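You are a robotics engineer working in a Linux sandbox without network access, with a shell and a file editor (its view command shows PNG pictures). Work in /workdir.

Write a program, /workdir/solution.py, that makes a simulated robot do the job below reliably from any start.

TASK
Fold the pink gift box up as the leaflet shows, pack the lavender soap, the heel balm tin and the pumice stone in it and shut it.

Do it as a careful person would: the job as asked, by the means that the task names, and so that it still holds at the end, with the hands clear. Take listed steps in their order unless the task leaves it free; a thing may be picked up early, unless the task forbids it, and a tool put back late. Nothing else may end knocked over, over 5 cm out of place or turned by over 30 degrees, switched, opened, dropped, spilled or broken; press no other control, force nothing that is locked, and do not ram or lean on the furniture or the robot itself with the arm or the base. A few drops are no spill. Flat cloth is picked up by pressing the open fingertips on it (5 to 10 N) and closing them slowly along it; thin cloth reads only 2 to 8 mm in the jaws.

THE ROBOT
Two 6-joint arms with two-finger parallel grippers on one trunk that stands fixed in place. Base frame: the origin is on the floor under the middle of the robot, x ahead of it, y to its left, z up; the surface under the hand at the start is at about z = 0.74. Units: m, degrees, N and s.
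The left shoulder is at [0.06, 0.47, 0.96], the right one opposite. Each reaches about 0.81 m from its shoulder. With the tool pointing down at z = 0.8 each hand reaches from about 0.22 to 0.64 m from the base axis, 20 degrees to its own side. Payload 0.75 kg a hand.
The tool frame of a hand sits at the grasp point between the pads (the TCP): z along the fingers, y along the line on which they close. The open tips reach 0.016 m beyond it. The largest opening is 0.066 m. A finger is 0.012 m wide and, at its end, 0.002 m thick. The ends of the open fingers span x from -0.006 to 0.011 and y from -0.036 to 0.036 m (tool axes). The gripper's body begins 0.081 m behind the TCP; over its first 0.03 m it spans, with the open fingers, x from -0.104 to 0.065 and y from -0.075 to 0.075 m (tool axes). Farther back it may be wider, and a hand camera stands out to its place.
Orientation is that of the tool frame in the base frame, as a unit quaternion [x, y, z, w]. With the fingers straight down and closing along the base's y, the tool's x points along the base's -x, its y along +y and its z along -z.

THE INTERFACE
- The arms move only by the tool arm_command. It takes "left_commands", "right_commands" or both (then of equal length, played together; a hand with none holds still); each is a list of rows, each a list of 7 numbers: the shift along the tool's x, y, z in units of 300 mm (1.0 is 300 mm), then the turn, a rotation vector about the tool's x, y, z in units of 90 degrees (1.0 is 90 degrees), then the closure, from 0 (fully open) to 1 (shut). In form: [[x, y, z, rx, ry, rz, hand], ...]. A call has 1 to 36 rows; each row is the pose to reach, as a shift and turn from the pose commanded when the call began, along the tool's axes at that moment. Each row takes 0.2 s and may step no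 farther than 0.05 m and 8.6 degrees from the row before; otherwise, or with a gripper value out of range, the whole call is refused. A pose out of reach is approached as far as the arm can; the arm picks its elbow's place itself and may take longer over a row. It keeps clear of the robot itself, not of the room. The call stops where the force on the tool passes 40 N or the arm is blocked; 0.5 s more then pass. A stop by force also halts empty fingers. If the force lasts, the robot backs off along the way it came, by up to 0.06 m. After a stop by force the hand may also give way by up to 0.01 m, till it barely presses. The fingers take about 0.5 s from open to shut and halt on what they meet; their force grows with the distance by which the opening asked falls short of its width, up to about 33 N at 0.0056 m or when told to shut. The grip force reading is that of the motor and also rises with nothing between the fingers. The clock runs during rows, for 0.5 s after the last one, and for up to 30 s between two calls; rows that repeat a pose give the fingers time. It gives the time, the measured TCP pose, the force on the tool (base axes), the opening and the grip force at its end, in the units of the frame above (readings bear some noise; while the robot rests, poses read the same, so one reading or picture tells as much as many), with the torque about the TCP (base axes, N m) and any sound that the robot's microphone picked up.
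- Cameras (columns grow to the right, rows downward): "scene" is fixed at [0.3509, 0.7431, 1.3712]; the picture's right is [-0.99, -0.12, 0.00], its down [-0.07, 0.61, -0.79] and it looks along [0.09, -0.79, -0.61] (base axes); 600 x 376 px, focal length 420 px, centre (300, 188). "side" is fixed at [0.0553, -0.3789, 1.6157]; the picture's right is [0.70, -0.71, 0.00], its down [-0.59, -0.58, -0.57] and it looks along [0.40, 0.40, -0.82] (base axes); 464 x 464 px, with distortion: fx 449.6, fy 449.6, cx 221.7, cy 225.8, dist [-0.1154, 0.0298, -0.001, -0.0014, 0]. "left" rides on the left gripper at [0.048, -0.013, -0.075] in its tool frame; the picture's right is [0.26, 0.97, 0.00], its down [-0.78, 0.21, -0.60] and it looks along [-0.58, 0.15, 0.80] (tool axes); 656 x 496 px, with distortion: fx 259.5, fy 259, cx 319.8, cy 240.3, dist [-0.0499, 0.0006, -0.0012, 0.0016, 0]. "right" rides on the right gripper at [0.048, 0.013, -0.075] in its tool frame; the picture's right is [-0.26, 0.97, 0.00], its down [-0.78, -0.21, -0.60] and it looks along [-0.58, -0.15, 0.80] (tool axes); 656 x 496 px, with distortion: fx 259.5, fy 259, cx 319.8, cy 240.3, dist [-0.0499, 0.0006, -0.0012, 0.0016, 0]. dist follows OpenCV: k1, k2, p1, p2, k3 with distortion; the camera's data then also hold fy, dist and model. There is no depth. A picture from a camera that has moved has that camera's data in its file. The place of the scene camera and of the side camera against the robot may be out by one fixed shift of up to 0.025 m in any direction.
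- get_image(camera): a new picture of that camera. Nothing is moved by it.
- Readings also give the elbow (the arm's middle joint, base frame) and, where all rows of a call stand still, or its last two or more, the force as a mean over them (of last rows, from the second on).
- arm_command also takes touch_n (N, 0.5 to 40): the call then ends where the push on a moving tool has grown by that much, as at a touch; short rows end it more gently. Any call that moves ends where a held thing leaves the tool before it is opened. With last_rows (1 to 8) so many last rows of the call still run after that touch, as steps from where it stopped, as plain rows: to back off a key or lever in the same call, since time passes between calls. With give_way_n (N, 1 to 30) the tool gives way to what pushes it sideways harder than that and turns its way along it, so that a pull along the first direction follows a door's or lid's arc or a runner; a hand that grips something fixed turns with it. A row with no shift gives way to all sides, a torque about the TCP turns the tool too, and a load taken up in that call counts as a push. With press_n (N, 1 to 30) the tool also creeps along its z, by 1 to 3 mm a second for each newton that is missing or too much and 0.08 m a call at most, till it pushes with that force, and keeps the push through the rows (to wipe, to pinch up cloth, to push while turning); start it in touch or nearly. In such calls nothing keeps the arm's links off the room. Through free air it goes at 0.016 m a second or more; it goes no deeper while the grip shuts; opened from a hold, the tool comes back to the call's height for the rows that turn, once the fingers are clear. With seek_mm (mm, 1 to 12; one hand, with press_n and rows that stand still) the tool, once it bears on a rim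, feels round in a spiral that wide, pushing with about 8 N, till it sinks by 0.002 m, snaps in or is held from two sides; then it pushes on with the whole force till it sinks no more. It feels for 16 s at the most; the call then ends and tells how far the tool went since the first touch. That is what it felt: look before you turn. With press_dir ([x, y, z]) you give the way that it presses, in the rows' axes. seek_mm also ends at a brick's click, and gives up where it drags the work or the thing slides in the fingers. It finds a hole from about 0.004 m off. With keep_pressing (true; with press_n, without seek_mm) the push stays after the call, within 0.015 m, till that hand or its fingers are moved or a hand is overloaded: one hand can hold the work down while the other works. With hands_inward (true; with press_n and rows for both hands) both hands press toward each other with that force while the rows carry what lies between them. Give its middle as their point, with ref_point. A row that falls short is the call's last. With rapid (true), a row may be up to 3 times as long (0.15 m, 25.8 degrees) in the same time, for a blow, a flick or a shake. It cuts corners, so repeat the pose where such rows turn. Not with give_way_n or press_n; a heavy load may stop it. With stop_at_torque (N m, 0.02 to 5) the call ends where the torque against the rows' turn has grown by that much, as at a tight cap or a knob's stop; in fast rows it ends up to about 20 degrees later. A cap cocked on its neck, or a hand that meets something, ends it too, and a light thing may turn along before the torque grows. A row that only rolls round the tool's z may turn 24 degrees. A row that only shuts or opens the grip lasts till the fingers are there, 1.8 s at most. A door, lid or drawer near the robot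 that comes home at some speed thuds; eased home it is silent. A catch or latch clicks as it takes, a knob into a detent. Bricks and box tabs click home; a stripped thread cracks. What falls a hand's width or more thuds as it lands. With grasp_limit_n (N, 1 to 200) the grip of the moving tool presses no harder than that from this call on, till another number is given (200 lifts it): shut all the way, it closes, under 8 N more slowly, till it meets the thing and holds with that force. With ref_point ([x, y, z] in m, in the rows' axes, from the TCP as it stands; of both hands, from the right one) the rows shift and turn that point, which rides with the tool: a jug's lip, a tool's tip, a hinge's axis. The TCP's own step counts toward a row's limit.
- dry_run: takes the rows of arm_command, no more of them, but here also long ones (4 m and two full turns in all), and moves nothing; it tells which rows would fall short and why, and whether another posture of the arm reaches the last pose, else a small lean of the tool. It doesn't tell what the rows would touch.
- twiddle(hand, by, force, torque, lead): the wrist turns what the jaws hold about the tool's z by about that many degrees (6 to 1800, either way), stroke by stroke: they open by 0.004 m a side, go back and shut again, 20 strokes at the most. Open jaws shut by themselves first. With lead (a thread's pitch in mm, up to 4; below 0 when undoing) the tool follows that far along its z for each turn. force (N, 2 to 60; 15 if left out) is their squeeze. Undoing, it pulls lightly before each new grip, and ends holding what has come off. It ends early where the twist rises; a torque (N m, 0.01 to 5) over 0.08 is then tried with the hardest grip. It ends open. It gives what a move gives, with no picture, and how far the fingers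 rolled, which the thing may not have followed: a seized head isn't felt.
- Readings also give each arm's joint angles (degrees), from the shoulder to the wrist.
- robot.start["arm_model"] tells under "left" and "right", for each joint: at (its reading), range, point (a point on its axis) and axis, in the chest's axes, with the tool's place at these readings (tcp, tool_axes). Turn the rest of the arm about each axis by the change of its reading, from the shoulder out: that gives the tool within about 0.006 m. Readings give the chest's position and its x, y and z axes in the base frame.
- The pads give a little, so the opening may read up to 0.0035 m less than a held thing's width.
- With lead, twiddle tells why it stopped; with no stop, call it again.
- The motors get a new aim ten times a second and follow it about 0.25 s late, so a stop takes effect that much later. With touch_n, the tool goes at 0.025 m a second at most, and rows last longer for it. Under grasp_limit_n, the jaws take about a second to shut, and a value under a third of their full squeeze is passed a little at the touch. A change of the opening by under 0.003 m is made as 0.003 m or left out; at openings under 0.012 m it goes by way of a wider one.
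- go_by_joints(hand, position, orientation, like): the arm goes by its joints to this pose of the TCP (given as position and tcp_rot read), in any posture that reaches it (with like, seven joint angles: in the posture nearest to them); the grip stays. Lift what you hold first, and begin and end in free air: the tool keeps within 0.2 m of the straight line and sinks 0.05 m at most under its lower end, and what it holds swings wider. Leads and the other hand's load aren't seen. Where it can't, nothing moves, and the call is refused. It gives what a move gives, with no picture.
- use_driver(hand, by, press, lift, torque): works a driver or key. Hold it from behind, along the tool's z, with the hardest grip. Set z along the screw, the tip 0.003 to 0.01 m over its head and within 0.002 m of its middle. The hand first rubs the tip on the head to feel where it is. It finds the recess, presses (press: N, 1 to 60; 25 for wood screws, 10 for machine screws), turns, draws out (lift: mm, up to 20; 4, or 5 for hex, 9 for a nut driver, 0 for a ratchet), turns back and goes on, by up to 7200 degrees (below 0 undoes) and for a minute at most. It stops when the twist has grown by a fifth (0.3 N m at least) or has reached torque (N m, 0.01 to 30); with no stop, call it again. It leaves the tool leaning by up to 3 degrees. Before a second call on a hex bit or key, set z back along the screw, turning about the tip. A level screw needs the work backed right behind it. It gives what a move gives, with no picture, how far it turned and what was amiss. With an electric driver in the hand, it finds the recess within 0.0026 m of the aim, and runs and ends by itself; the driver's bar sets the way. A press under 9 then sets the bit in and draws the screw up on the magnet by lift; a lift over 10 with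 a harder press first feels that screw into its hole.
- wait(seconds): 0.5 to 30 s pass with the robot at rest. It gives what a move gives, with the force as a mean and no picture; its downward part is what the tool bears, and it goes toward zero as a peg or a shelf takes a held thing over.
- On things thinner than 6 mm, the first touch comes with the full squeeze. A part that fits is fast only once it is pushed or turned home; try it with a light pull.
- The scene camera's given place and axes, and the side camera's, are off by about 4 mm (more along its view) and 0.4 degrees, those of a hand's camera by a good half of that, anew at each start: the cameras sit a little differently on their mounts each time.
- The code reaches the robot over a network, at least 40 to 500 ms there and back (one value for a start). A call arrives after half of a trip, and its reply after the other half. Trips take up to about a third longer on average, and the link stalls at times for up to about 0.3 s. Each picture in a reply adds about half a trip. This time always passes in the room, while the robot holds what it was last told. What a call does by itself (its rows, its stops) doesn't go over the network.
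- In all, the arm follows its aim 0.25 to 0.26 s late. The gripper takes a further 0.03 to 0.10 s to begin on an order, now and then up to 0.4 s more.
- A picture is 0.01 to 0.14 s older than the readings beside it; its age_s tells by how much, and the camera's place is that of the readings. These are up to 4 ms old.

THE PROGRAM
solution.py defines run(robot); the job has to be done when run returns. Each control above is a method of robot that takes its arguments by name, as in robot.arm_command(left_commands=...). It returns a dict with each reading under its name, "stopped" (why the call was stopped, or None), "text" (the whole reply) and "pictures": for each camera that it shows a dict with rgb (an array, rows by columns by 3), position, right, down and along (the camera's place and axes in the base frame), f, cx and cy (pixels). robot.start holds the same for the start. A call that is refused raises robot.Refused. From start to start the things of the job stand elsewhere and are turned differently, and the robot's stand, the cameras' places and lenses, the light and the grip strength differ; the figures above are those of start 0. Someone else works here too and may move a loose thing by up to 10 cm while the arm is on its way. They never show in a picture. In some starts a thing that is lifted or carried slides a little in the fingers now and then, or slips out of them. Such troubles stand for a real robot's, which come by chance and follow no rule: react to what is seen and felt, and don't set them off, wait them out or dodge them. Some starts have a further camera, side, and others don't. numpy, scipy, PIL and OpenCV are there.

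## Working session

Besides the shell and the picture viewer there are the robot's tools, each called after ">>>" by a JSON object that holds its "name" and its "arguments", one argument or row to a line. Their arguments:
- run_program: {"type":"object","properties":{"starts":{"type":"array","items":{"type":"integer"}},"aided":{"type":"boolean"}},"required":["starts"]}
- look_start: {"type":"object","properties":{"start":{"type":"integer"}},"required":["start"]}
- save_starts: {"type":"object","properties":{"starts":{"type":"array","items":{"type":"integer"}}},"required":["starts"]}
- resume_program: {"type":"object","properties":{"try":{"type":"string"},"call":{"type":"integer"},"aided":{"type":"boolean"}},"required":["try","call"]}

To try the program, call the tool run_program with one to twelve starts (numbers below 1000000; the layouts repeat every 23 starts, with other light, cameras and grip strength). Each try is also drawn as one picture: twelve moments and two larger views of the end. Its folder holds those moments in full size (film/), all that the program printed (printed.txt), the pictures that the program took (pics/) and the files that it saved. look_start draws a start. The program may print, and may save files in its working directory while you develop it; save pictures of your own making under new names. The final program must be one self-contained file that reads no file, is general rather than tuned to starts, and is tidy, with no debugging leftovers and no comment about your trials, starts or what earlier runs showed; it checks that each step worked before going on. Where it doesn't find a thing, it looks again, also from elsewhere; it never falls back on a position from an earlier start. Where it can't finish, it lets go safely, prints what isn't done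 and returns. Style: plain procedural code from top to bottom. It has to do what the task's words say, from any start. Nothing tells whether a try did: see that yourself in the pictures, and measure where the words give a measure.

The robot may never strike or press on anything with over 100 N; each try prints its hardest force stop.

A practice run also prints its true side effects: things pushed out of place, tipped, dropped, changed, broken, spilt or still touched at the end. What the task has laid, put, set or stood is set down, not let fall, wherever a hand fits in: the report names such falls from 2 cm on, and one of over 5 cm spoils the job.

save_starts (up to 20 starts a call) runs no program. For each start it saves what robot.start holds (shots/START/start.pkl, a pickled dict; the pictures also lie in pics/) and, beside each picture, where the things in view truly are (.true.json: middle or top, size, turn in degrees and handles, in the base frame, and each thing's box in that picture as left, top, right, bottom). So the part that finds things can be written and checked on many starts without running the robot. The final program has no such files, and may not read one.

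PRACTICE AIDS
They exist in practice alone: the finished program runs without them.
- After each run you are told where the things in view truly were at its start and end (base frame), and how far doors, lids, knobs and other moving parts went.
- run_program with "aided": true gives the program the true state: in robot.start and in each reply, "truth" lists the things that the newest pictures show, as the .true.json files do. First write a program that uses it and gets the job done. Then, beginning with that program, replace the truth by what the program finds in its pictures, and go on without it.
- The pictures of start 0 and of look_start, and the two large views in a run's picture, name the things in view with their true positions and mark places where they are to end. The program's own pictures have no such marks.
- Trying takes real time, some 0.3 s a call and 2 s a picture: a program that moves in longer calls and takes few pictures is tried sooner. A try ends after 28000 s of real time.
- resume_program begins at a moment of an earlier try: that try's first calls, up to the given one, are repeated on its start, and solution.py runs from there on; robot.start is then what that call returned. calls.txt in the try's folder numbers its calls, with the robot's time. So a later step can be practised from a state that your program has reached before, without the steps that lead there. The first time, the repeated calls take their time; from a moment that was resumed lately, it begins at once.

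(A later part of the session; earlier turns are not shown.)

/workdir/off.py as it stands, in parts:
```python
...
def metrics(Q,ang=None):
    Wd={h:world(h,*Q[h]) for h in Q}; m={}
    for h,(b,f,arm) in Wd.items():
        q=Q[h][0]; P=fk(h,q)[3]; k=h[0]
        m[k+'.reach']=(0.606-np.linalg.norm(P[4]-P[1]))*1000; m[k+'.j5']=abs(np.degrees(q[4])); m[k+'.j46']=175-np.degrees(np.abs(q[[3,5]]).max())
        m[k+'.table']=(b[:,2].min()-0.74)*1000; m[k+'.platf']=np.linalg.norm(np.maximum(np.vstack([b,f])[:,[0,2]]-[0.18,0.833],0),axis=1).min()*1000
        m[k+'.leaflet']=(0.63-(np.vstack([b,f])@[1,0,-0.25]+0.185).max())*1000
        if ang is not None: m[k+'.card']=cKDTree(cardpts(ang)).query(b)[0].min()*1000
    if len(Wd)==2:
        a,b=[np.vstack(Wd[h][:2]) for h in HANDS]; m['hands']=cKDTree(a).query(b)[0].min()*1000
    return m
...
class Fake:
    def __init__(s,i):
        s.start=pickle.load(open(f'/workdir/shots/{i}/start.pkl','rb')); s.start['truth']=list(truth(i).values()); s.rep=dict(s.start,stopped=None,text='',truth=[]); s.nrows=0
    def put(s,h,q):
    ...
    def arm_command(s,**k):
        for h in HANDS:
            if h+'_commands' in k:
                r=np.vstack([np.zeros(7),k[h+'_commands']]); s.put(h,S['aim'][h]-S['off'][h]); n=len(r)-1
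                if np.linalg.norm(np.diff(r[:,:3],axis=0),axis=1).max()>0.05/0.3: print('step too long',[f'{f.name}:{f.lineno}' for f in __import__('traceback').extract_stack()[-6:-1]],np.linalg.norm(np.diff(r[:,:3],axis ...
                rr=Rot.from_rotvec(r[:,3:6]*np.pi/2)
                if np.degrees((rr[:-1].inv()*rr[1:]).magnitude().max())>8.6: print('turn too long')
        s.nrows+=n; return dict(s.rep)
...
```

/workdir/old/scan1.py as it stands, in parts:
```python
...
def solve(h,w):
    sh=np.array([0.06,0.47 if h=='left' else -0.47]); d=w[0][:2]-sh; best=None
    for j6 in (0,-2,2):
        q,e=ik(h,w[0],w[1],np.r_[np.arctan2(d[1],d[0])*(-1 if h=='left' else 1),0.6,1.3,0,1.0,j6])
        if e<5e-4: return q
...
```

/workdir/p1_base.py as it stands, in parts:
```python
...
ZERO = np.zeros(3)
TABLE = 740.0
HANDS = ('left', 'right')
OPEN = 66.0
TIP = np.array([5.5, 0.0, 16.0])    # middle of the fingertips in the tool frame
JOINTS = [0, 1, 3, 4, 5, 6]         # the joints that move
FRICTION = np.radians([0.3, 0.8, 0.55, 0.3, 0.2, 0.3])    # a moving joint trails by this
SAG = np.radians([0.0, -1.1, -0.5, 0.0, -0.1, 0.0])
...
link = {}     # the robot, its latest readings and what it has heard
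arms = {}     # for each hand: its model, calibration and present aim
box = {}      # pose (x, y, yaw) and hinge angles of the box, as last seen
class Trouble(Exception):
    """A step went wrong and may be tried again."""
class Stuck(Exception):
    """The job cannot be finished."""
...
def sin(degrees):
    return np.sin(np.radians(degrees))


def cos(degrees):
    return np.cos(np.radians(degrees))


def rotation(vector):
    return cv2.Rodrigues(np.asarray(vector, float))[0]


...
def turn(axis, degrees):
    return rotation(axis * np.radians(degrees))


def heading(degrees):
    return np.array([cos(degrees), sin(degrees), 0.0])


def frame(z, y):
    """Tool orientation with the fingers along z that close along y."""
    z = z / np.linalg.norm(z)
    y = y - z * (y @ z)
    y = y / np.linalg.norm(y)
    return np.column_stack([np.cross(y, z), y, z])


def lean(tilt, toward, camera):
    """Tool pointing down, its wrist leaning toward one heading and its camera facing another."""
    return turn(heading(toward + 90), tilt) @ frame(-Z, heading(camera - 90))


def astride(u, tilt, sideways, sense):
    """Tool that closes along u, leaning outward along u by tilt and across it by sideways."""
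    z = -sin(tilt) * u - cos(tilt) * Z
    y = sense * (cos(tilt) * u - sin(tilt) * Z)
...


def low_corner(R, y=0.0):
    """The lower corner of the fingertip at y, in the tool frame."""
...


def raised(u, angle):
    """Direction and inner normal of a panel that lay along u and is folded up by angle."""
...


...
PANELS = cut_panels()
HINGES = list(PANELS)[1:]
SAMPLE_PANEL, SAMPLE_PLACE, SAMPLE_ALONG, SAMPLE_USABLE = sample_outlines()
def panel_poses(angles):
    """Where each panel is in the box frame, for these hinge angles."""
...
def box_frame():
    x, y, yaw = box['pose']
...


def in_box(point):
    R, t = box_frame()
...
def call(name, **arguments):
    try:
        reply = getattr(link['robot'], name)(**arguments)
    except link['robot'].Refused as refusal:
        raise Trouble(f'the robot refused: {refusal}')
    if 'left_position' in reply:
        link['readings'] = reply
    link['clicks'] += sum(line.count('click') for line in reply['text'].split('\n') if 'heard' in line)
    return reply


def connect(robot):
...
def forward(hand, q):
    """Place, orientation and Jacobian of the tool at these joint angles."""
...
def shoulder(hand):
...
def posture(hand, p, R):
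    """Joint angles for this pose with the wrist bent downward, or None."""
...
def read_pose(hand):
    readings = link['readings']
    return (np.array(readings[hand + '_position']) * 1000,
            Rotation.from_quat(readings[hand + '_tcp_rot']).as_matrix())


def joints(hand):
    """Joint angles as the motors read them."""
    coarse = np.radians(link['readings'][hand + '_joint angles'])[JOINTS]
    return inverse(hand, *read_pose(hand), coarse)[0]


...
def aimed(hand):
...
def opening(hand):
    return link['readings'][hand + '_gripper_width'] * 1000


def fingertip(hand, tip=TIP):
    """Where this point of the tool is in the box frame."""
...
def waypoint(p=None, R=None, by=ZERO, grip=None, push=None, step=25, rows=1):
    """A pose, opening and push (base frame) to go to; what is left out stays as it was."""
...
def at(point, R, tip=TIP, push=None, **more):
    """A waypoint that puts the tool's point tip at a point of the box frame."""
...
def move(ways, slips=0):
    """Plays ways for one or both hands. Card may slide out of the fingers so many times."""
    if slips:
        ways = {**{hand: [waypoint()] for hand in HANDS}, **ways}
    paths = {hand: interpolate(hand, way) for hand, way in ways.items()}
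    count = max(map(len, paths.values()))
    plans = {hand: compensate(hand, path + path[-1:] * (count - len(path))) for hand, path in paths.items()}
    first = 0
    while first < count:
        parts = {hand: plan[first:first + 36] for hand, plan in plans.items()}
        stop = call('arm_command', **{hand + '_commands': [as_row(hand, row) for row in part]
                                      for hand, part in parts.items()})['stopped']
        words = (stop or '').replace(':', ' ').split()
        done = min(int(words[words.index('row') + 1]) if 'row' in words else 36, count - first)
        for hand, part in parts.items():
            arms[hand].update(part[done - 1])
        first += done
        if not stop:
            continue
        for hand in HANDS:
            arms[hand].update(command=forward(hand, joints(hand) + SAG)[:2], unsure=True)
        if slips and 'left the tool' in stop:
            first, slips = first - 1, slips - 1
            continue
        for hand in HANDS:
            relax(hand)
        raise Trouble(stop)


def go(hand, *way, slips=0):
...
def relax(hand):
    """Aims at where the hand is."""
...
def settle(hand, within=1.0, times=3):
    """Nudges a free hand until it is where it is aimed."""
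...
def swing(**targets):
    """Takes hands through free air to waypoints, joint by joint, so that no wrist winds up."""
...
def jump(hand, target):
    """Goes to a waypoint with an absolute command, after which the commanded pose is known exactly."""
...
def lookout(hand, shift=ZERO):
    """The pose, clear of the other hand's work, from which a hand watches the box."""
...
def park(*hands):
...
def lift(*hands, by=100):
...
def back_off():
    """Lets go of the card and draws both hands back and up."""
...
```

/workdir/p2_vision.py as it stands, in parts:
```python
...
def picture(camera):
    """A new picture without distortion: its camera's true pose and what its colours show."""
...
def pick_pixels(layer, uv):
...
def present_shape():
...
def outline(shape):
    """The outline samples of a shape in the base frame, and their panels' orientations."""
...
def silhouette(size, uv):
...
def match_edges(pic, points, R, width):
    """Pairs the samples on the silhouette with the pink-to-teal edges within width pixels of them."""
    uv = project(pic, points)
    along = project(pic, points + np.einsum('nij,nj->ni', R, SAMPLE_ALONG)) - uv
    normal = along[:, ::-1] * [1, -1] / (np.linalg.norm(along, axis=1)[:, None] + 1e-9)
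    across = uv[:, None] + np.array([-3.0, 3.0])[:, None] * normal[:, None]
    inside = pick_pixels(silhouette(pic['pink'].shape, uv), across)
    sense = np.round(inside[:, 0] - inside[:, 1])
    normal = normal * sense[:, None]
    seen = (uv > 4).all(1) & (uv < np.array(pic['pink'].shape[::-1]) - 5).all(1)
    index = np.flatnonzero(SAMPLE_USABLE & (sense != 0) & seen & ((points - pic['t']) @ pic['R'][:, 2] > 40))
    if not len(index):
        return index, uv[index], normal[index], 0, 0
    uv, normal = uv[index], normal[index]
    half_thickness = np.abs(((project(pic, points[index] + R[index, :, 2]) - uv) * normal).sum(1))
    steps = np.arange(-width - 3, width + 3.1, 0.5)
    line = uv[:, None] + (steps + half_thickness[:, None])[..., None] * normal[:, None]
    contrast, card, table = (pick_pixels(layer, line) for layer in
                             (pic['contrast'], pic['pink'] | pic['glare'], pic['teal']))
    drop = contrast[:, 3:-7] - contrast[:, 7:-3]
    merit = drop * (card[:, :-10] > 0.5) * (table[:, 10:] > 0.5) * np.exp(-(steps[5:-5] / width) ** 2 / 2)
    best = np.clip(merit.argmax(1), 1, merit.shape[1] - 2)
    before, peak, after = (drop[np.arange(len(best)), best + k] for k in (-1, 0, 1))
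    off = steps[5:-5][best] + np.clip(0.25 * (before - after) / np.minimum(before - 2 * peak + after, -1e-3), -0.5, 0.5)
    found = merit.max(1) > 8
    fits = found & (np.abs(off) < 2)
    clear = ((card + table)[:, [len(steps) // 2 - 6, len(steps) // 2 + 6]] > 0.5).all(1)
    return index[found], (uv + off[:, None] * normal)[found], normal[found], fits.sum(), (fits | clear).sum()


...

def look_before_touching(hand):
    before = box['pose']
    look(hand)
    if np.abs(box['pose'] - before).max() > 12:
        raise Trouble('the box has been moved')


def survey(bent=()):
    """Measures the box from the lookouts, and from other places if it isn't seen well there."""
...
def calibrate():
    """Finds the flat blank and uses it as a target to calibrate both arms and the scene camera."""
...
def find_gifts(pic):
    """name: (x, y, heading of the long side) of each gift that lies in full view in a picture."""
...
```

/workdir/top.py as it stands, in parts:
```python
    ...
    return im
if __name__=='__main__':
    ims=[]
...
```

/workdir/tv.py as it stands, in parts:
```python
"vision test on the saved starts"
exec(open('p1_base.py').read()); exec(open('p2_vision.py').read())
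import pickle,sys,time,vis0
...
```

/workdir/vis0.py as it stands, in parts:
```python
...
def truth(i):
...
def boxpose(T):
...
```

View /workdir/v/a.png

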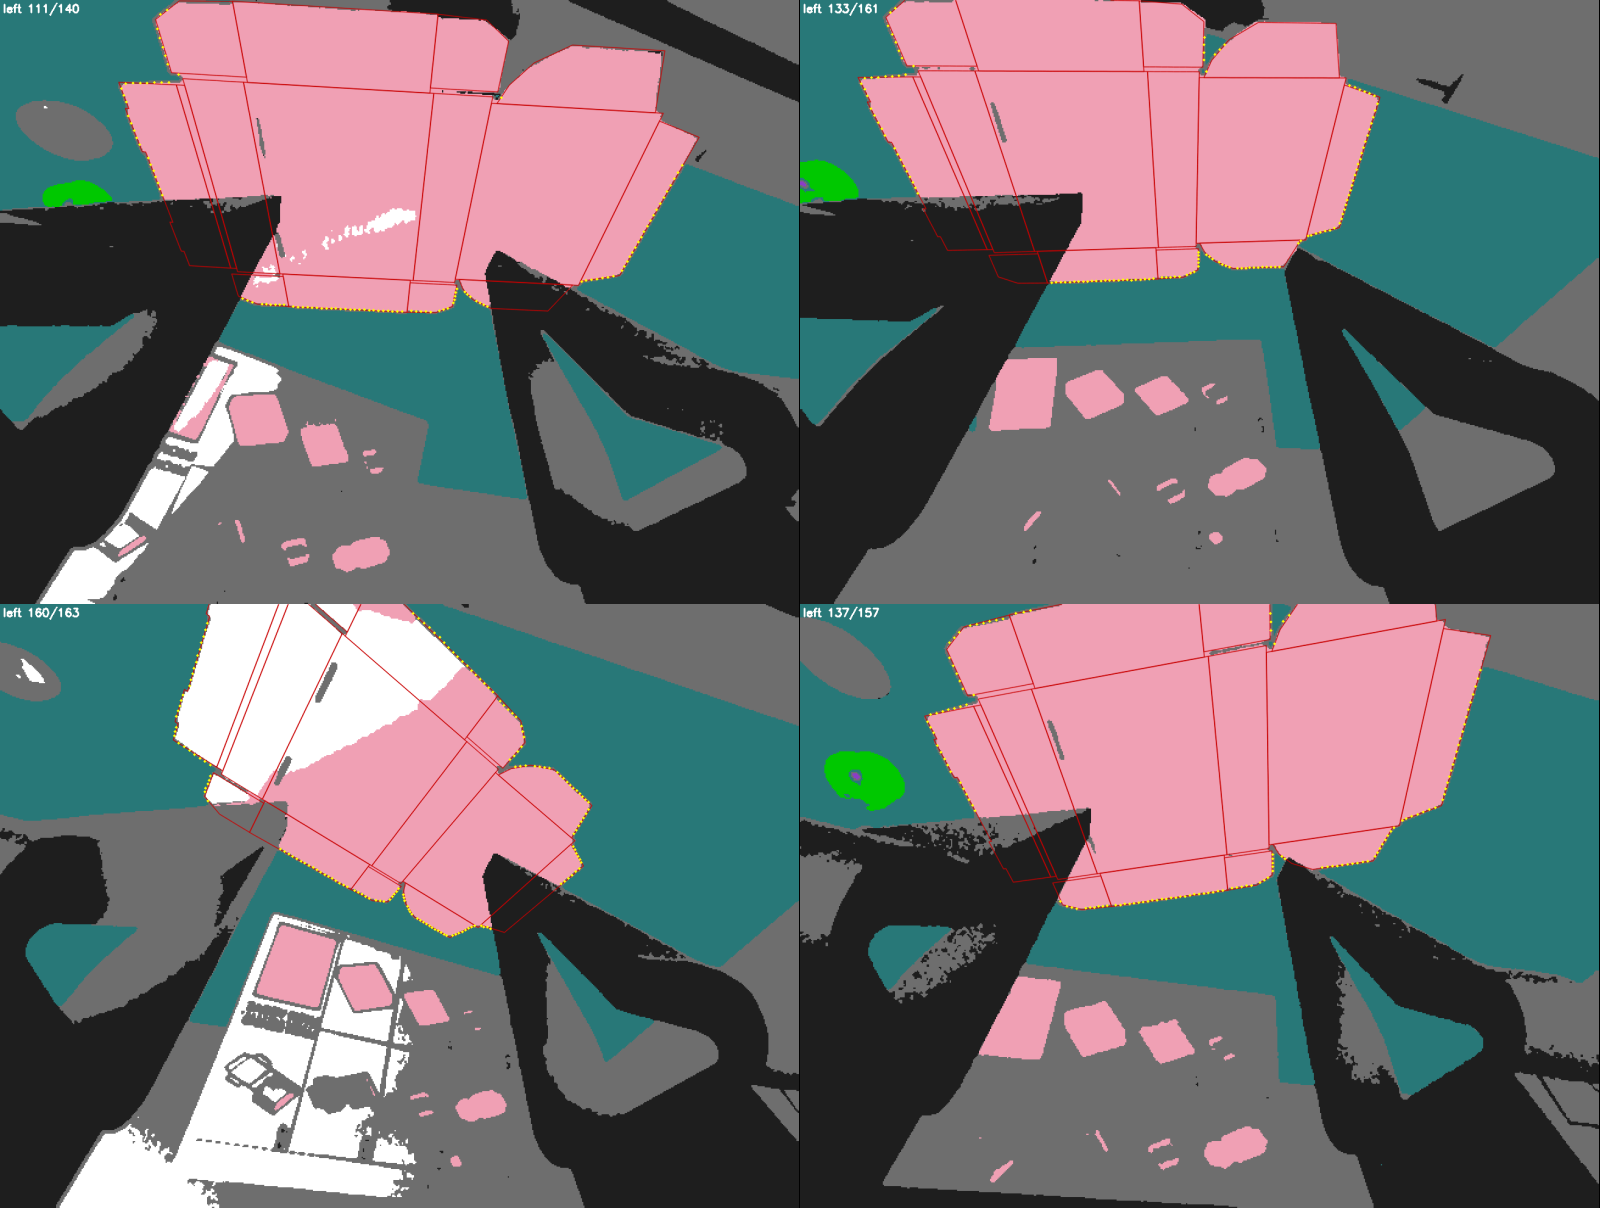

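```bash
cd /workdir && python3 - <<'E'
s=open('p2_vision.py').read()
s=s.replace("""    inside = pick_pixels(silhouette(pic['pink'].shape, uv), across)
""","""    without_slits = cv2.morphologyEx(silhouette(pic['pink'].shape, uv), cv2.MORPH_CLOSE, np.ones((7, 7), np.uint8))
    inside = pick_pixels(without_slits, across)
""")
open('p2_vision.py','w').write(s)
E
cat > p3_ops.py <<'E'
# ---------------------------------------------------------------- holding and moving the box

def angle(name):
    return box['angles'][name]


def other(hand):
    return 'right' if hand == 'left' else 'left'


def pin(hand, x, y, R, force=12, z=3):
    """Presses the card down with shut fingertips."""
    spot, tip = np.array([x, y, z]), low_corner(R)
    swing(**{hand: at(spot + 115 * Z, R, tip, grip=OPEN)})
    look_before_touching(hand)
    go(hand, at(spot + 70 * Z, R, tip, grip=0, rows=4), at(spot + 10 * Z, R, tip, step=15))
    settle(hand, 2, 1)
    go(hand, at(spot, R, tip, step=4), waypoint(push=-force * Z, rows=2))


def pinch(hand, point, R, gap=36, check=False):
    """Takes an upright wall between the fingertips."""
    swing(**{hand: at(point + 75 * Z, R, grip=gap)})
    if check:
        look_before_touching(hand)
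    go(hand, at(point + 32 * Z, R), at(point, R, step=10))
    settle(hand, 2, 1)
    go(hand, waypoint(grip=0, rows=5), waypoint(rows=2))
    if not 0.8 < opening(hand) < 5:
        raise Trouble('the fingers missed the card')


def unpinch(hand):
    go(hand, waypoint(grip=30, push=ZERO, rows=4), waypoint(by=30 * Z, step=10), waypoint(by=45 * Z))


def side_grip(tilt):
    """Tool over a side wall, leaning along it toward the front."""
    return frame(sin(tilt) * Y - cos(tilt) * Z, -X)


def poses_toward(goal):
    count = int(max(2, np.linalg.norm(goal[:2] - box['pose'][:2]) / 12, abs(goal[2] - box['pose'][2]) / 2.5))
    return np.linspace(box['pose'], goal, count + 1)[1:]


def drag(goal):
    """Slides the blank under two fingertips, one on the lid and one on the front wall."""
    x, _, yaw = box['pose']
    spots, leans = {}, {}
    for hand, y, toward in (('left', 160, 120), ('right', -100, -120)):
        spots[hand] = np.array([np.clip((390 - x + y * sin(yaw)) / cos(yaw), -50, 50), y, 3])
        leans[hand] = lean(22, toward - yaw, 180 - yaw)

    def on_spot(hand, height, **more):
        return at(spots[hand] + height * Z, leans[hand], low_corner(leans[hand]), **more)

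    swing(**{hand: on_spot(hand, 115, grip=OPEN) for hand in HANDS})
    look_before_touching(*HANDS)
    move({hand: [on_spot(hand, 70, grip=0, rows=4), on_spot(hand, 10, step=15), on_spot(hand, 0, step=4),
                 waypoint(push=-6 * Z, rows=2)] for hand in HANDS})
    last = {hand: at(spots[hand], np.eye(3), ZERO)['p'] for hand in HANDS}
    ways = {hand: [] for hand in HANDS}
    for box['pose'] in poses_toward(goal):
        for hand in HANDS:
            place = at(spots[hand], np.eye(3), ZERO)['p']
            by, last[hand] = place - last[hand], place
            ways[hand].append(waypoint(by=by, push=-6 * Z + 2.4 * by / (np.linalg.norm(by) + 0.1), step=40))
    move({hand: ways[hand] + [waypoint(push=-6 * Z, rows=2)] for hand in HANDS})
    lift(*HANDS)


def slide(goal):
    """Slides the box by its near side."""
    point, R = np.array([-91.5, -10, 32]), side_grip(25)
    pinch('right', point, R, check=True)
    way = []
    for box['pose'] in poses_toward(goal):
        way.append(at(point + Z, R))
    go('right', *way)
    settle('right')
    unpinch('right')


def bring(goal):
    """Puts the box where both hands can work on it."""
    for attempt in range(5):
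        if (np.abs(box['pose'] - goal) < np.array([8, 12, 3.5]) * (1 + attempt / 4)).all():
            return
        (slide if angle('near side') > 65 else drag)(goal)
        survey()
    raise Trouble('the box does not stay where it is put')


# ---------------------------------------------------------------- folding

def rest_angle(bent_to):
    """The angle to which a crease springs back."""
    return 0.55 * (bent_to - 11)


def tip_blank(top=52):
    """Starts the far side's crease: pins that side and lifts the blank's near edge with one fingertip."""
    hand, u, length, thrust = 'right', -X, 231, 8
    hinge, R = np.array([91.5, -30, 1.5]), astride(-X, 8, 18, 1)
    tip, down = low_corner(R, OPEN / 2), -sin(13) * u - cos(13) * Z
    pin('left', 103, 40, lean(17, 90, 90), 14)
    look(hand)
    outside = hinge + (length + 4) * u
    swing(right=at(outside + 100 * Z, R, tip, grip=OPEN))
    go(hand, at(outside + 40 * Z, R, tip), at(outside + 6 * Z, R, tip, step=10))
    settle(hand)
    go(hand, at(outside - 2 * Z, R, tip, push=-Z, step=3))
    # Unload the joints' friction upward, then push against the edge by the shoulder's swivel alone.
    relax(hand)
    J = forward(hand, arms[hand]['aim'])[2]
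    arms[hand]['lag'] = 0.5 * FRICTION * np.tanh(np.linalg.solve(J, np.r_[Z, ZERO]) * 2000)
    swivel = J[:3, 0] / np.linalg.norm(J[:3, 0])
    go(hand, waypoint(), waypoint(push=4 * swivel * np.sign(swivel[0]), rows=3))
    arms[hand]['aim'] = joints(hand) + arms[hand]['offset']
    start = fingertip(hand, tip)

    def arc(a, force):
        e, n = raised(u, a)
        point = start + ((start - hinge) @ u) * (e - u) + np.interp(a, [12, 40], [0, 12]) * down
        return at(point, R, tip, push=-force * e + min(1, a / 10) * n, step=16)

    go(hand, arc(0, thrust), waypoint(), *[arc(a, np.interp(a, [20, 45], [thrust, 3])) for a in (1, 2.5, *np.linspace(5, top, 14))],
       waypoint(rows=8), *[arc(a, 0) for a in np.linspace(top, 15, 9)])
    lift('left')
    go(hand, *[arc(a, 0) for a in (11, 7, 3)], at(outside + 20 * u + 10 * Z, R, tip, push=ZERO, step=8), waypoint(by=90 * Z))
    box['angles']['far side'] = rest_angle(top)


def rock(name, holder, spot, point, R, top, goal, give=None):
    """Starts a crease: one hand pins the flap, the other takes a side wall and tips the box over the crease.
    give holds the angles by which creases between the flap and the floor bend along."""
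    hand, rest = other(holder), rest_angle(top)

    def tipped(a, give=None):
        Rp, tp = panel_poses({name: a, **{k: v * min(1, a / 14) for k, v in (give or {}).items()}})[name]
        return at(Rp.T @ (point - tp), Rp.T @ R, step=20)

    pin(holder, *spot, 14)
    look(hand)
    pinch(hand, point, R)
    go(hand, *[tipped(a, give) for a in np.linspace(0, top, 11)[1:]], waypoint(rows=8),
       *[tipped(a) for a in np.linspace(top - 5, rest, 5)])
    box['angles'][name] = rest
    lift(holder, by=110)
    box['pose'] = goal
    go(hand, *[tipped(a) for a in np.linspace(0.7 * rest, 0, 5)])
    unpinch(hand)


def overfold(name, hand, spot, along, length, tilt, sideways, sense, target):
    """Gets a fingertip under a started flap and bends it so far over that it springs back to target."""
    _, hinge, u, _ = PANELS[name]
    hinge, R = hinge + along * np.abs(np.cross(Z, u)), astride(u, tilt, sideways, sense)
    down, first = -sin(tilt + 5) * u - cos(tilt + 5) * Z, max(12, angle(name) - 5)
    top = min(170, link['bent_to'].get(name, 14) + (target - (angle(name) if name in link['bent_to'] else 0)) / 0.64)

    def arc(a, inward=0.0, press=0.0, step=8):
        e, n = raised(u, a)
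        grip = np.interp(a, [60, 110], [OPEN, 22])
        reach = (length - 11) * e if a > 85 - tilt else length * e + min(12, 0.75 * length * sin(a)) * down
        return at(hinge + reach - 1.5 * n, R, low_corner(R, sense * grip / 2), grip=grip,
                  push=press * n - inward * e, step=step)

    def reached():
        d = fingertip(hand, low_corner(R, sense * opening(hand) / 2)) - hinge
        return (np.degrees(np.arctan2(d[2], d @ u) + 1.5 / np.hypot(d[2], d @ u)) + 90) % 360 - 90

    pin(other(hand), *spot)
    look(hand)
    beside = dict(arc(first), by=box_frame()[0] @ (10 * u))
    swing(**{hand: dict(beside, p=beside['p'] + beside['by'] + 95 * Z)})
    go(hand, dict(beside, by=beside['by'] + 20 * Z, step=25), beside)
    settle(hand, 1.5, 2)
    middle = max(first, 70)
    go(hand, *[arc(a, np.interp(a, [35, 70], [5, 0]), np.interp(a, [first, first + 20], [0, 3]), 5)
               for a in np.linspace(first, middle, 8)],
       *[arc(a, press=3) for a in np.linspace(middle + 10, top, 8)])
    extra = 0
    for _ in range(3):
        if top - reached() > 2:
            extra += min(top - reached(), 8)
            go(hand, arc(top + extra, press=3))
    call('wait', seconds=6)
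    link['bent_to'][name], box['angles'][name] = reached(), target
    go(hand, *[arc(a, step=10) for a in np.linspace(top - 10, 75, 6)],
       at(hinge + 0.35 * length * u + 90 * Z, R, low_corner(R, sense * OPEN / 2), grip=OPEN))
    lift(other(hand), by=110)


def fold_ear(hand, name, top=148):
    """Pinches an ear of an upright side and turns it inward about its crease."""
    sx, sy = np.sign(PANELS[name][1][:2])

    def grip_at(a, z=33, **more):
        d = np.array([-sx * sin(a), sy * cos(a), 0])
        return at(np.array([sx * 91.5, sy * 73.3, z]) + 36 * d, frame(-Z, np.cross(-Z, sx * d)), **more)

    first = angle(name)
    swing(**{hand: grip_at(first, 110, grip=48)})
    go(hand, grip_at(first, 62), grip_at(first, step=10))
    settle(hand, 2, 1)
    go(hand, waypoint(grip=0, rows=5), waypoint(rows=2))
    if not 0.8 < opening(hand) < 5:
        raise Trouble(f'the fingers missed the {name}')
    for a0, a1 in ((first, 80), (80, top)):
        go(hand, *[grip_at(a) for a in np.linspace(a0, a1, 15)[1:]])
        box['angles'][name] = rest_angle(a1)
    call('wait', seconds=4)
    if opening(hand) < 0.8:
        raise Trouble(f'the {name} slipped')
    go(hand, *[grip_at(a) for a in np.linspace(top, 86, 11)[1:]], waypoint(grip=30, rows=4),
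       grip_at(86, 62, step=10), grip_at(86, 110))
    box['angles'][name] = 86
    link['ears'].add(name)


def fold_ears(hand, end):
    s = 1 if hand == 'left' else -1
    pin(other(hand), 0, -s * 150, lean(22, -s * 100, s * 100), 8)
    look(hand)
    for side in ('far', 'near'):
        if f'{side} {end} ear' not in link['ears']:
            fold_ear(hand, f'{side} {end} ear')
    lift(other(hand))


def on_inner_wall(wall, roll, r):
    """A point of the inner wall's outer face, r from its crease, and that wall's direction and normal."""
    e, n = raised(-Y, wall + roll)
    top = np.array([0, -76.5, 1.5]) + 48.2 * raised(-Y, wall)[0] + 6.7 * raised(-Y, wall + min(0.85 * roll, 90))[0]
    return top + r * e - 1.5 * n, e, n


def raise_front():
    """Gets a fingertip under the started front wall and pushes it up against the ears."""
    hand, R = 'right', astride(-Y, 24, 6, -1)
    tip = low_corner(R, -OPEN / 2)

    def under(wall, roll, inward, press, depth):
        point, e, n = on_inner_wall(wall, roll, 46)
        return at(point + depth * R[:, 2], R, tip, push=press * n - inward * e, step=6)

    def behind(wall, roll, press, grip):
        point, _, n = on_inner_wall(wall, roll, 33)
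        return at(point, R, low_corner(R, -grip / 2), grip=grip, push=press * n, step=8)

    pin('left', 0, 25, lean(32, 95, -95))
    look(hand, bent=['front wall', 'wall top'])
    first = np.clip(angle('front wall') - 8, 5, 25)
    beside = on_inner_wall(first, 0, 46)[0] + 9 * R[:, 2] - 14 * Y
    swing(right=at(beside + 90 * Z, R, tip, grip=OPEN))
    go(hand, at(beside + 20 * Z, R, tip), at(beside, R, tip, step=8))
    settle(hand, 1.5, 2)
    go(hand, under(first, 0, 2, 0, 9), under(first + 8, 10, 3, 1, 11), under(35, 15, 2, 2, 13), under(45, 15, 0, 2.5, 14),
       behind(60, 15, 2.5, 66), behind(75, 15, 2.5, 60), behind(88, 15, 3, 45), behind(90, 25, 4, 35), behind(90, 45, 4, 30))
    call('wait', seconds=2)
    go(hand, behind(90, 25, 2, 35), behind(80, 15, 0, 45), behind(60, 10, 0, 66), behind(45, 5, 0, 66),
       at(np.array([0, -175, 75]), R, tip), waypoint(by=55 * Z))
    box['angles'].update({'front wall': 50, 'wall top': 18, 'inner wall': 2})
    lift('left')


def lock_front():
    """Rolls the inner wall over the ears between both fingers and works its tabs into their slots."""
    hand = 'right'

    def behind(wall, roll, press, grip=0, tilt=30, **more):
        point, _, n = on_inner_wall(wall, roll, 33)
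        return at(point, astride(-Y, tilt, 6, -1), np.array([5.5, grip / 2 + 2, 16]), grip=grip, push=press * n, **more)

    def between(roll, z, press):
        point = on_inner_wall(90, roll, 35)[0]
        dy, dz = point[1:] - [-78, z]
        grip = np.hypot(dy, dz)
        return at(point, astride(-Y, np.degrees(np.arctan2(dz, dy)), 6, -1), np.array([5.5, grip / 2, 16]),
                  grip=grip, push=-press * Z, step=4, rows=2)

    def squeeze(tilt, y, press):
        return at(np.array([0, y, 15]), astride(-Y, tilt, 6, -1), grip=0, push=-press * Z, rows=3)

    pin('left', 0, 58, lean(36, 95, -95))
    look(hand, bent=['front wall', 'wall top'])
    rolled = np.clip(angle('wall top') + angle('inner wall') - 15, 5, 65)
    swing(right=at(np.array([0, -175, 130]), astride(-Y, 30, 6, -1), grip=0))
    go(hand, waypoint(by=-65 * Z), *[behind(wall, max(roll, rolled), press, step=8) for wall, roll, press in
                                     ((40, 5, 0), (60, 10, 1.5), (75, 15, 2), (88, 25, 3))])
    go(hand, behind(90, max(50, rolled), 3, 0, 22, step=5), behind(90, 68, 3, 0, 10, step=5),
       behind(90, 68, 3, 58, 10, rows=6), behind(90, 70, 3, 58, 28, step=5))
    clicks = link['clicks']
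    box['angles'].update({'front wall': 52, 'wall top': 55, 'inner wall': 22})
    go(hand, between(75, 40, 3), between(90, 32, 3), between(105, 25, 4), between(120, 21, 4), between(135, 19, 3),
       between(150, 20, 2), slips=2)
    for tilt, y, press in ((-5, -67, 0), (2, -68, 0), (8, -70, 0), (3, -72, 5), (-2, -73, 12), (-7, -73, 16),
                           (0, -73, 20), (5, -73, 20), (-5, -73, 20)):
        go(hand, squeeze(tilt, y, press), slips=1)
        if link['clicks'] >= clicks + 2:
            break
    link['locked'] = link['clicks'] > clicks or opening(hand) < 11
    go(hand, squeeze(0, -73, 5), waypoint(grip=40, push=ZERO, rows=4), waypoint(by=100 * Z), slips=1)
    if link['locked']:
        box['angles'].update(dict.fromkeys(['front wall', 'wall top', 'inner wall'], 90))
        R = astride(-Y, 5, 0, -1)
        go(hand, at(np.array([0, -72.5, 65]), R, grip=0, step=15), at(np.array([0, -72.5, 51]), R, step=4),
           waypoint(push=-14 * Z, rows=4), waypoint(push=ZERO), waypoint(by=70 * Z))
    lift('left')


# ---------------------------------------------------------------- packing
# For each gift: its spot in the box, its width, and its length.

GIFTS = {'heel balm tin': (-46, -18, 50, 50), 'pumice stone': (42, -19, 41, 62), 'lavender soap': (0, 35, 46, 72)}


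def locate(name):
    """Looks for a gift from the scene camera and from several places over the table."""
    found = find_gifts(picture('scene')).get(name)
    for place in ((400, -250), (500, -250), (330, -300), (420, -400), (370, -60)):
        if found is not None:
            return found
        swing(right=waypoint(np.array([*place, TABLE + 220]), lean(8, -150, 180), grip=OPEN))
        found = find_gifts(picture('right')).get(name)
    if found is None:
        raise Trouble(f'the {name} is not in sight')
    return found


def grasp_of(name, place):
    """Orientation and fingertip point for taking a gift across its width."""
    x, y, long_side = place
    closing = heading(90 if name == 'heel balm tin' else (long_side + 125) % 180 - 35)
    point = np.array([x, y, TABLE + 8])
    toward = np.degrees(np.arctan2(*(shoulder('right') - point)[1::-1]))
    for tilt in range(0, 41, 2):
        R = turn(heading(toward + 90), tilt) @ frame(-Z, closing)
        if all(posture('right', point + z * Z - R @ TIP + 20 * heading(toward + 180), R) is not None for z in (0, 90)):
            return point + 20 * abs(R[2, 1]) * Z, R
    raise Trouble(f'the {name} is out of reach')


def pack(name):
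    hand, (x, y, width, _) = 'right', GIFTS[name]
    place = locate(name)
    for attempt in range(5):
        point, R = grasp_of(name, place)
        swing(right=waypoint(point + 90 * Z - R @ TIP, R, grip=OPEN))
        go(hand, waypoint(by=-40 * Z))
        settle(hand, 2, 1)
        seen = find_gifts(picture(hand)).get(name)
        steady = seen is not None and np.linalg.norm(seen[:2] - place[:2]) < 12
        if seen is None:
            go(hand, waypoint(by=60 * Z))
            park(hand)
        place = locate(name) if seen is None else seen
        if steady:
            break
    else:
        raise Trouble(f'the {name} is not where it was seen')
    point, R = grasp_of(name, place)
    go(hand, waypoint(point + 30 * Z - R @ TIP, R, step=12))
    settle(hand, 1.5, 2)
    go(hand, waypoint(by=-30 * Z, step=8))
    settle(hand, 2, 1)
    go(hand, waypoint(grip=0, rows=5), waypoint(rows=2))
    held = opening(hand)
    if abs(held - width + 1) > 5:
        go(hand, waypoint(grip=OPEN, rows=4), waypoint(by=90 * Z, step=15))
        raise Trouble(f'the {name} is not between the fingers')
    pitch = np.degrees(np.arctan2(R[2, 0], -R[2, 2]))
    level, spot = frame(-Z, Y) @ turn(Y, -pitch), np.array([x, y, 3 + point[2] - TABLE])
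    try:
        go(hand, waypoint(by=25 * Z, step=10), waypoint(by=45 * Z, step=15))
        swing(right=at(spot + 72 * Z, level))
        look_before_touching('left')
        go(hand, at(spot + 52 * Z, level))
        settle(hand)
        go(hand, at(spot + 10 * Z, level, step=8), at(spot - Z, level, push=-Z, step=4))
    except Trouble:
        if opening(hand) > held - 5:
            swing(right=waypoint(point + 70 * Z - R @ TIP, R))
            go(hand, waypoint(by=-70 * Z, step=8), waypoint(grip=OPEN, rows=4))
        raise
    go(hand, at(spot, level, grip=width + 7, push=ZERO, rows=4), waypoint(by=50 * Z, step=10),
       at(np.array([x, y, 110]), level, grip=OPEN))
    seen = find_gifts(picture(hand)).get(name)
    if seen is not None and (np.abs(in_box(np.r_[seen[:2], TABLE])[:2]) < [75, 60]).all():
        link['packed'].add(name)


# ---------------------------------------------------------------- shutting

def on_lid(wall, lid, r):
    """A point of the lid's outer face, r from its crease, and the lid's direction and normal."""
    e, n = raised(Y, wall + lid)
    return np.array([0, 76.5, 1.5]) + 48 * raised(Y, wall)[0] + r * e - 1.5 * n, e, n


def shut():
    """The left hand swings the lid over while the right one first steadies the box and then tucks the flap in."""
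    ajar, tucking = max(angle('lid'), 0), lean(52, -90, 90)

    def lid(wall, a, r=115, tilt=40, press=2.5, draw=1.0, **more):
        point, e, n = on_lid(wall, a, r)
        return at(point, lean(tilt, 90, 90), np.array([10, 0, 16]), push=press * n + draw * e, **more)

    def flap(a, bend, r=26, press=0, gap=0):
        edge, _, n = on_lid(90, a, 143)
        e, inward = raised(Y, 90 + a + bend)
        return at(edge + 1.5 * n + r * e - (1.5 + gap) * inward, tucking, np.array([10, 0, 16]),
                  push=press * inward, step=8, rows=2)

    pinch('right', np.array([-91.5, -10, 42]), side_grip(50), check=True)
    go('right', waypoint(push=-8 * Z, rows=2))
    look('left', bent=['back wall', 'lid'])
    start = angle('back wall') + ajar
    sweep = [lid(min(90, total - max(a, ajar)), max(a, ajar), r, tilt, press, step=12)
             for total, a, r, tilt, press in ((20, 0, 108, 60, 1), (37, 2, 108, 60, 1.5), (54, 4, 108, 60, 1.5),
                                              (68, 6, 109, 56, 1.5), (83, 8, 110, 52, 2), (98, 10, 111, 48, 2),
                                              (110, 20, 113, 44, 2.5), (122, 32, 115, 40, 2.5))
             if total > min(start - 15, 121)]
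    behind = dict(sweep[0], p=sweep[0]['p'] + box_frame()[0] @ (68 * Y - 25 * Z * (start < 35)), push=ZERO, grip=0)
    swing(left=dict(behind, by=ZERO, p=behind['p'] + 80 * Z))
    go('left', dict(behind, step=20), waypoint(by=box_frame()[0] @ (-60 * Y), step=10), *sweep)
    back = -aimed('right')[1][:, 2]
    go('right', waypoint(grip=24, push=ZERO, rows=4), waypoint(by=50 * back, step=12), waypoint(by=60 * back))
    box['angles'].update({'back wall': 50, 'lid': 35})
    swing(right=at(np.array([0, -190, 150]), tucking, grip=0))
    go('left', lid(90, max(45, ajar), draw=0, step=8), lid(90, 62, draw=0.5, step=8))
    go('right', dict(flap(64, 70, gap=25), step=15))
    settle('right', 2)
    move({'left': [lid(90, 64, draw=2, rows=2)], 'right': [flap(64, 70), flap(64, 90, press=2), flap(64, 106, press=3)]})
    move({'left': [lid(90, a, draw=2, step=8, rows=2) for a in (70, 74, 78)],
          'right': [flap(70, 106, press=3), flap(74, 105, 22, 3), flap(78, 103, 14, 3)]})
    back = -aimed('right')[1][:, 2]
    move({'left': [lid(90, 79, press=4, draw=0.5, rows=2)],
          'right': [waypoint(by=30 * back, push=ZERO, step=8), waypoint(by=50 * back)]})
    go('left', lid(90, 84, press=6, draw=0.5, step=8), lid(90, 90, press=6, draw=0.5, step=8), waypoint(push=-14 * Z, rows=4))
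    call('wait', seconds=10)
    box['angles'].update({'back wall': 88, 'lid': 90, 'flap': 90})
    lift('left')


# ---------------------------------------------------------------- the job

def achieve(what, place, hinges, done, action, *arguments):
    """Does one step at its place on the table, looks at the result and tries again if need be."""
    for _ in range(4):
        try:
            bring(np.array(place, float))
            action(*arguments)
        except Trouble as trouble:
            print(f'{what}: {trouble}')
            back_off()
        survey(hinges)
        if done():
            return
    raise Stuck(what)


def start_crease(name, place, holder, spot, point, tilt, top, goal, give=None):
    achieve(f'starting the crease of the {name}', place, [name], lambda: angle(name) > 7,
            rock, name, holder, spot, np.array(point), side_grip(tilt), top, np.array(goal, float), give)


def stand_up(name, place, hand, spot, approach, target, least):
    ears = [ear for ear in HINGES if PANELS[ear][0] == name]
    box['angles'].update(dict.fromkeys(ears, -12))
    achieve(f'folding the {name}', place, [name, *ears], lambda: angle(name) > least,
            overfold, name, hand, spot, *approach, target)


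def get_ready():
    for hand in HANDS:
        jump(hand, lookout(hand))
    for _ in range(3):
        try:
            return calibrate()
        except Trouble as trouble:
            print(f'Looking again: {trouble}')
    raise Stuck('finding the flat box')


def fold_sides():
    achieve('starting the crease of the far side', (405, 40, 0), ['far side'], lambda: angle('far side') > 7, tip_blank)
    stand_up('far side', (405, 40, 0), 'left', (-35, -15, lean(22, -113, 99), 10), (22, 48, 8, 28, -1), 87, 80)
    start_crease('near side', (405, 40, 0), 'left', (-102, 50, lean(22, 100, 90)), (91.5, -25, 28), 30, 48, (402, 10, 0))
    stand_up('near side', (402, 10, 0), 'right', (40, 14, lean(22, 85, -130), 10), (-20, 48, 8, 24, 1), 87, 80)


def fold_all_ears():
    for hand, end in (('left', 'back'), ('right', 'front')):
        ears = {f'far {end} ear', f'near {end} ear'}
        achieve(f'folding the {end} ears in', (398, 6, 0), sorted(ears), lambda: ears <= link['ears'], fold_ears, hand, end)


def fold_front():
    start_crease('front wall', (398, 6, 0), 'right', (0, -88, lean(30, -90, 90)), (-91.5, 40, 30), -25, 48, (388, 15, 0))
    hinges = ['front wall', 'wall top', 'inner wall']
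    achieve('raising the front wall', (388, 15, 0), hinges, lambda: angle('front wall') > 35, raise_front)
    achieve('locking the inner wall', (388, 15, 0), hinges, lambda: link['locked'] and angle('front wall') > 82, lock_front)


def fold_lid():
    give = {'lid': 3, 'back wall': 1}
    start_crease('far wing', (405, -58, 0), 'left', (98, 200, lean(15, 90, -90)), (-91.5, 40, 28), 30, 42, (407, -58, 0), give)
    start_crease('near wing', (405, -58, 0), 'left', (-98, 200, lean(15, 110, -90)), (91.5, 20, 28), 22, 42, (390, -68, 0), give)
    start_crease('flap', (390, -68, 0), 'left', (0, 278, lean(15, 90, -90)), (-91.5, -25, 30), 50, 38, (405, -68, 0),
                 {'lid': 8, 'back wall': 5})
    spot = (18, 152, lean(33, -118, 180), 12)
    stand_up('near wing', (405, -68, 0), 'left', spot, (35, 40, 12, -6, -1), 93, 87)
    stand_up('far wing', (405, -68, 0), 'left', spot, (32, 40, 10, 22, -1), 92, 87)
    stand_up('flap', (405, -68, 0), 'left', (-3, 187, lean(35, -119, 198), 14), (35, 40.3, 24, -3, 1), 68, 55)
    start_crease('back wall', (405, -68, 0), 'left', (0, 90, lean(22, 90, -90)), (-91.5, -30, 30), 50, 55, (380, -40, 0))


def pack_gifts():
    for name in GIFTS:
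        achieve(f'packing the {name}', (380, -40, 0), [], lambda: name in link['packed'], pack, name)


def shut_lid():
    achieve('shutting the lid', (380, -40, 0), ['back wall', 'lid'], lambda: angle('back wall') + angle('lid') > 170, shut)


def run(robot):
    connect(robot)
    link.update(bent_to={}, ears=set(), locked=False, packed=set())
    steps = [(get_ready, 'finding the box'), (fold_sides, 'folding the sides'), (fold_all_ears, 'folding the ears'),
             (fold_front, 'folding the front wall'), (fold_lid, 'folding the lid'), (pack_gifts, 'packing the gifts'),
             (shut_lid, 'shutting the box')]
    for k, (step, _) in enumerate(steps):
        try:
            step()
        except (Trouble, Stuck) as reason:
            back_off()
            print(f'Stopped at: {reason}. Not done: ' + ', '.join(name for _, name in steps[k:]))
            return
    print('The box is folded, packed and shut.')
E
sed -i 's/^def look_before_touching(hand):/def look_before_touching(*hands):/; s/^    look(hand)$/    look(*hands)/' p2_vision.py
cat > mk <<'E'
#!/bin/bash
cd /workdir; cat p1_base.py p2_vision.py p3_ops.py > main.py; python3 -m py_compile main.py
E
chmod +x mk; ./mk
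cat > off2.py <<'E'
"offline stand-in for the robot, with clearance checks: python3 off2.py START [steps]"
import sys,pickle,traceback
import main as M
from main import *
import vis0
from scipy.spatial import cKDTree
np.set_printoptions(linewidth=200,suppress=True,precision=1)
def boxpts(x0,x1,y0,y1,z0,z1,s=9):
    g=np.meshgrid(*[np.linspace(a,b,int(np.ceil((b-a)/s))+1) for a,b in ((x0,x1),(y0,y1),(z0,z1))]); P=np.stack([a.ravel() for a in g],1)
    return P[(np.isclose(P,[x0,y0,z0])|np.isclose(P,[x1,y1,z1])).any(1)]
BODY=np.vstack([boxpts(-25,25,-78,78,-97,-73),boxpts(-40,20,-28,28,-215,-97),boxpts(-118,-40,-25,25,-137,-95)])
def handpts(h,g):
    s=-1 if h=='left' else 1; F=[]
    for z in np.arange(16,-73,-6.):
        t=min(1,(16-z)/61); a=boxpts(1-29*t,10+18*t,g/2+5*t,g/2+2+27*t,z,z); F+=[a,a*[1,-1,1]]
    return np.vstack([BODY,boxpts(20,65,s*13-13,s*13+13,-92,-72)]),np.vstack(F)
def jointpts(h,q):
    arm,R,t,P=arms[h],np.eye(3),ZERO,[]
    for p,a,c in zip(arm['point'],arm['axis'],q-arm['at']):
        P.append(R@p+t); s=rotation(a*c); R,t=R@s,t+R@(p-s@p)
    return P
def cardpts(shape=None):
    P=outline(present_shape() if shape is None else shape)[0]; out=[]
    for k in range(15):
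        e=P[SAMPLE_PANEL==k]; c=e.mean(0); out+=[c+(e-c)*s for s in (1,.75,.5,.25)]
    return np.vstack(out)
def metrics(Q,card=None):
    m={}; W={}
    for h,(q,g) in Q.items():
        p,R,_=forward(h,q); b,f=[a@R.T+p for a in handpts(h,g)]; P=jointpts(h,q); k=h[0]; W[h]=A=np.vstack([b,f])
        m[k+'.reach']=606-np.linalg.norm(P[4]-P[1]); m[k+'.j5']=abs(np.degrees(q[4])); m[k+'.j46']=175-np.degrees(np.abs(q[[3,5]]).max()); m[k+'.j2']=70-np.degrees(q[1])
        m[k+'.table']=b[:,2].min()-740; m[k+'.platf']=np.linalg.norm(np.maximum(A[:,[0,2]]-[180,833],0),axis=1).min(); m[k+'.leaflet']=630-(A[A[:,1]>-40]@[1,0,-0.25]+185).max(initial=0)
        m[k+'.items']=np.linalg.norm(np.maximum(A[:,1:]-[-185,765],0),axis=1).min()
        if card is not None:
            T=cKDTree(card); m[k+'.card']=T.query(b)[0].min(); m[k+'.arm']=T.query(np.linspace(P[2],P[4],20))[0].min()-35
    if len(W)==2: m['hands']=cKDTree(W['left']).query(W['right'])[0].min()
    return m
LIM={'reach':12,'j5':17,'j46':8,'j2':3,'table':22,'platf':20,'leaflet':20,'card':10,'hands':20,'items':8,'arm':20}
def where(): return [f'{f.name}:{f.lineno}' for f in traceback.extract_stack() if 'main.py' in f.filename and f.name not in('go','move','call','achieve','start_crease','stand_up')][-3:]
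class Fake:
    Refused=KeyError
    def __init__(s,i):
        s.start=pickle.load(open(f'/workdir/shots/{i}/start.pkl','rb')); s.rep=dict(s.start,stopped=None,text=''); s.time=0; s.calls=0; s.pics=0; s.plans={}
    def put(s,h,q,g):
        p,R=forward(h,q)[:2]; s.rep.update({h+'_position':p/1000,h+'_tcp_rot':Rotation.from_matrix(R).as_quat(),h+'_joint angles':np.insert(np.degrees(q),2,0),h+'_gripper_width':max(g,s.thing())/1000})
    def thing(s):
        for f in traceback.extract_stack():
            if f.name=='pack': return s.width
        return 2
    def go_by_joints(s,hand,position,orientation,like): s.put(hand,np.radians(like)[JOINTS]-SAG,66); return dict(s.rep)
    def arm_command(s,**k):
        plans={}
        for h in HANDS:
            if h+'_commands' in k:
                r=np.vstack([np.zeros(7),k[h+'_commands']]); n=len(r)-1; plans[h],s.plans[h]=s.plans[h][:n],s.plans[h][n:]; s.put(h,plans[h][-1]['aim'],plans[h][-1]['grip'])
                if np.linalg.norm(np.diff(r[:,:3],axis=0),axis=1).max()>0.048/0.3: print('step too long',where())
                rr=Rotation.from_rotvec(r[:,3:6]*np.pi/2); t=np.degrees((rr[:-1].inv()*rr[1:]).magnitude().max())
                if t>8.3: print('turn too long',t,where())
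        worst={}; names=[f.name for f in traceback.extract_stack()]; card=cardpts() if box and 'shut' not in names and 'drag' not in names and 'slide' not in names else None
        for i in sorted(set(list(range(0,n,2))+[n-1])):
            for key,v in metrics({h:(plans[h][i]['aim'],plans[h][i]['grip']) if h in plans else (arms[h]['aim'],arms[h]['grip']) for h in HANDS},card).items():
                if key=='hands' or key[0] in [h[0] for h in plans]: worst[key]=min(worst.get(key,1e9),v)
        bad={k:round(v) for k,v in worst.items() if v<LIM[k.split('.')[-1]] and not ('pack' in names and 'items' in k)}
        if bad: print('  tight',where(),bad)
        s.time+=n*.2+.8; s.calls+=1; return dict(s.rep)
    def wait(s,seconds): s.time+=seconds; return dict(s.rep)
def offline(i,steps=None):
    f=Fake(i); T=vis0.truth(i); Rb,tb=vis0.boxpose(T); comp=M.compensate
    def compensate(h,path): f.plans[h]=comp(h,path); return f.plans[h]
    def look(*hands,bent=()): f.pics+=1+len(hands); f.time+=1
    def cal(): box.update(pose=np.r_[tb[:2]*1000,np.degrees(np.arctan2(Rb[1,0],Rb[0,0]))],angles=dict.fromkeys(HINGES,0.0)); print('box',box['pose'])
    pk=M.pack
    def pack(name):
        f.width=GIFTS[name][2]; it=T.get(name,dict(centre=[0.5,-0.25],yaw=90)); M.find_gifts=lambda pic:{name:np.r_[np.array(it['centre'][:2])*1000,it['yaw']]}; pk(name); link['packed'].add(name)
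    ach=M.achieve
    def achieve(what,*a):
        t=f.time; print(what); ach(what,*a); print(f'    {f.time-t:.0f} s')
    M.compensate,M.look,M.calibrate,M.picture,M.pack,M.achieve=compensate,look,cal,lambda c:None,pack,achieve
    for n in ('get_ready','fold_sides','fold_all_ears','fold_front','fold_lid','pack_gifts','shut_lid'):
        if steps and n not in steps and n!='get_ready': setattr(M,n,lambda:None)
    M.run(f); print('calls',f.calls,'time',round(f.time),'pics',f.pics)
if __name__=='__main__': offline(int(sys.argv[1]),sys.argv[2:])
E
time python3 off2.py 6
```

```text
box [462.   -7.    0.7]
starting the crease of the far side
  tight ['fold_sides:1220', 'bring:821', 'drag:800'] {'l.j5': 13}
  tight ['bring:821', 'drag:801', 'lift:402'] {'l.j5': 13}
  tight ['run:1269', 'fold_sides:1220', 'tip_blank:862'] {'r.platf': 11}
    54 s
folding the far side
    37 s
starting the crease of the near side
  tight ['run:1269', 'fold_sides:1222', 'rock:878'] {'r.j5': 15, 'hands': 16}
    35 s
folding the near side
  tight ['run:1269', 'fold_sides:1223', 'overfold:909'] {'r.platf': 18}
  tight ['run:1269', 'fold_sides:1223', 'overfold:912'] {'hands': 18}
    36 s
folding the back ears in
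    64 s
folding the front ears in
  tight ['fold_all_ears:1229', 'fold_ears:960', 'fold_ear:943'] {'r.reach': 4, 'r.j2': 1}
  tight ['fold_all_ears:1229', 'fold_ears:960', 'fold_ear:948'] {'r.reach': 7, 'r.j2': 3}
    64 s
starting the crease of the front wall
starting the crease of the front wall: the left hand cannot reach [310. -11. 864.]
starting the crease of the front wall: the left hand cannot reach [310. -11. 864.]
starting the crease of the front wall: the left hand cannot reach [310. -11. 864.]
starting the crease of the front wall: the left hand cannot reach [310. -11. 864.]
Stopped at: starting the crease of the front wall. Not done: folding the front wall, folding the lid, packing the gifts, shutting the box
calls 118 time 416 pics 76
real	0m16.902s
user	0m16.840s
sys	0m0.114s
```

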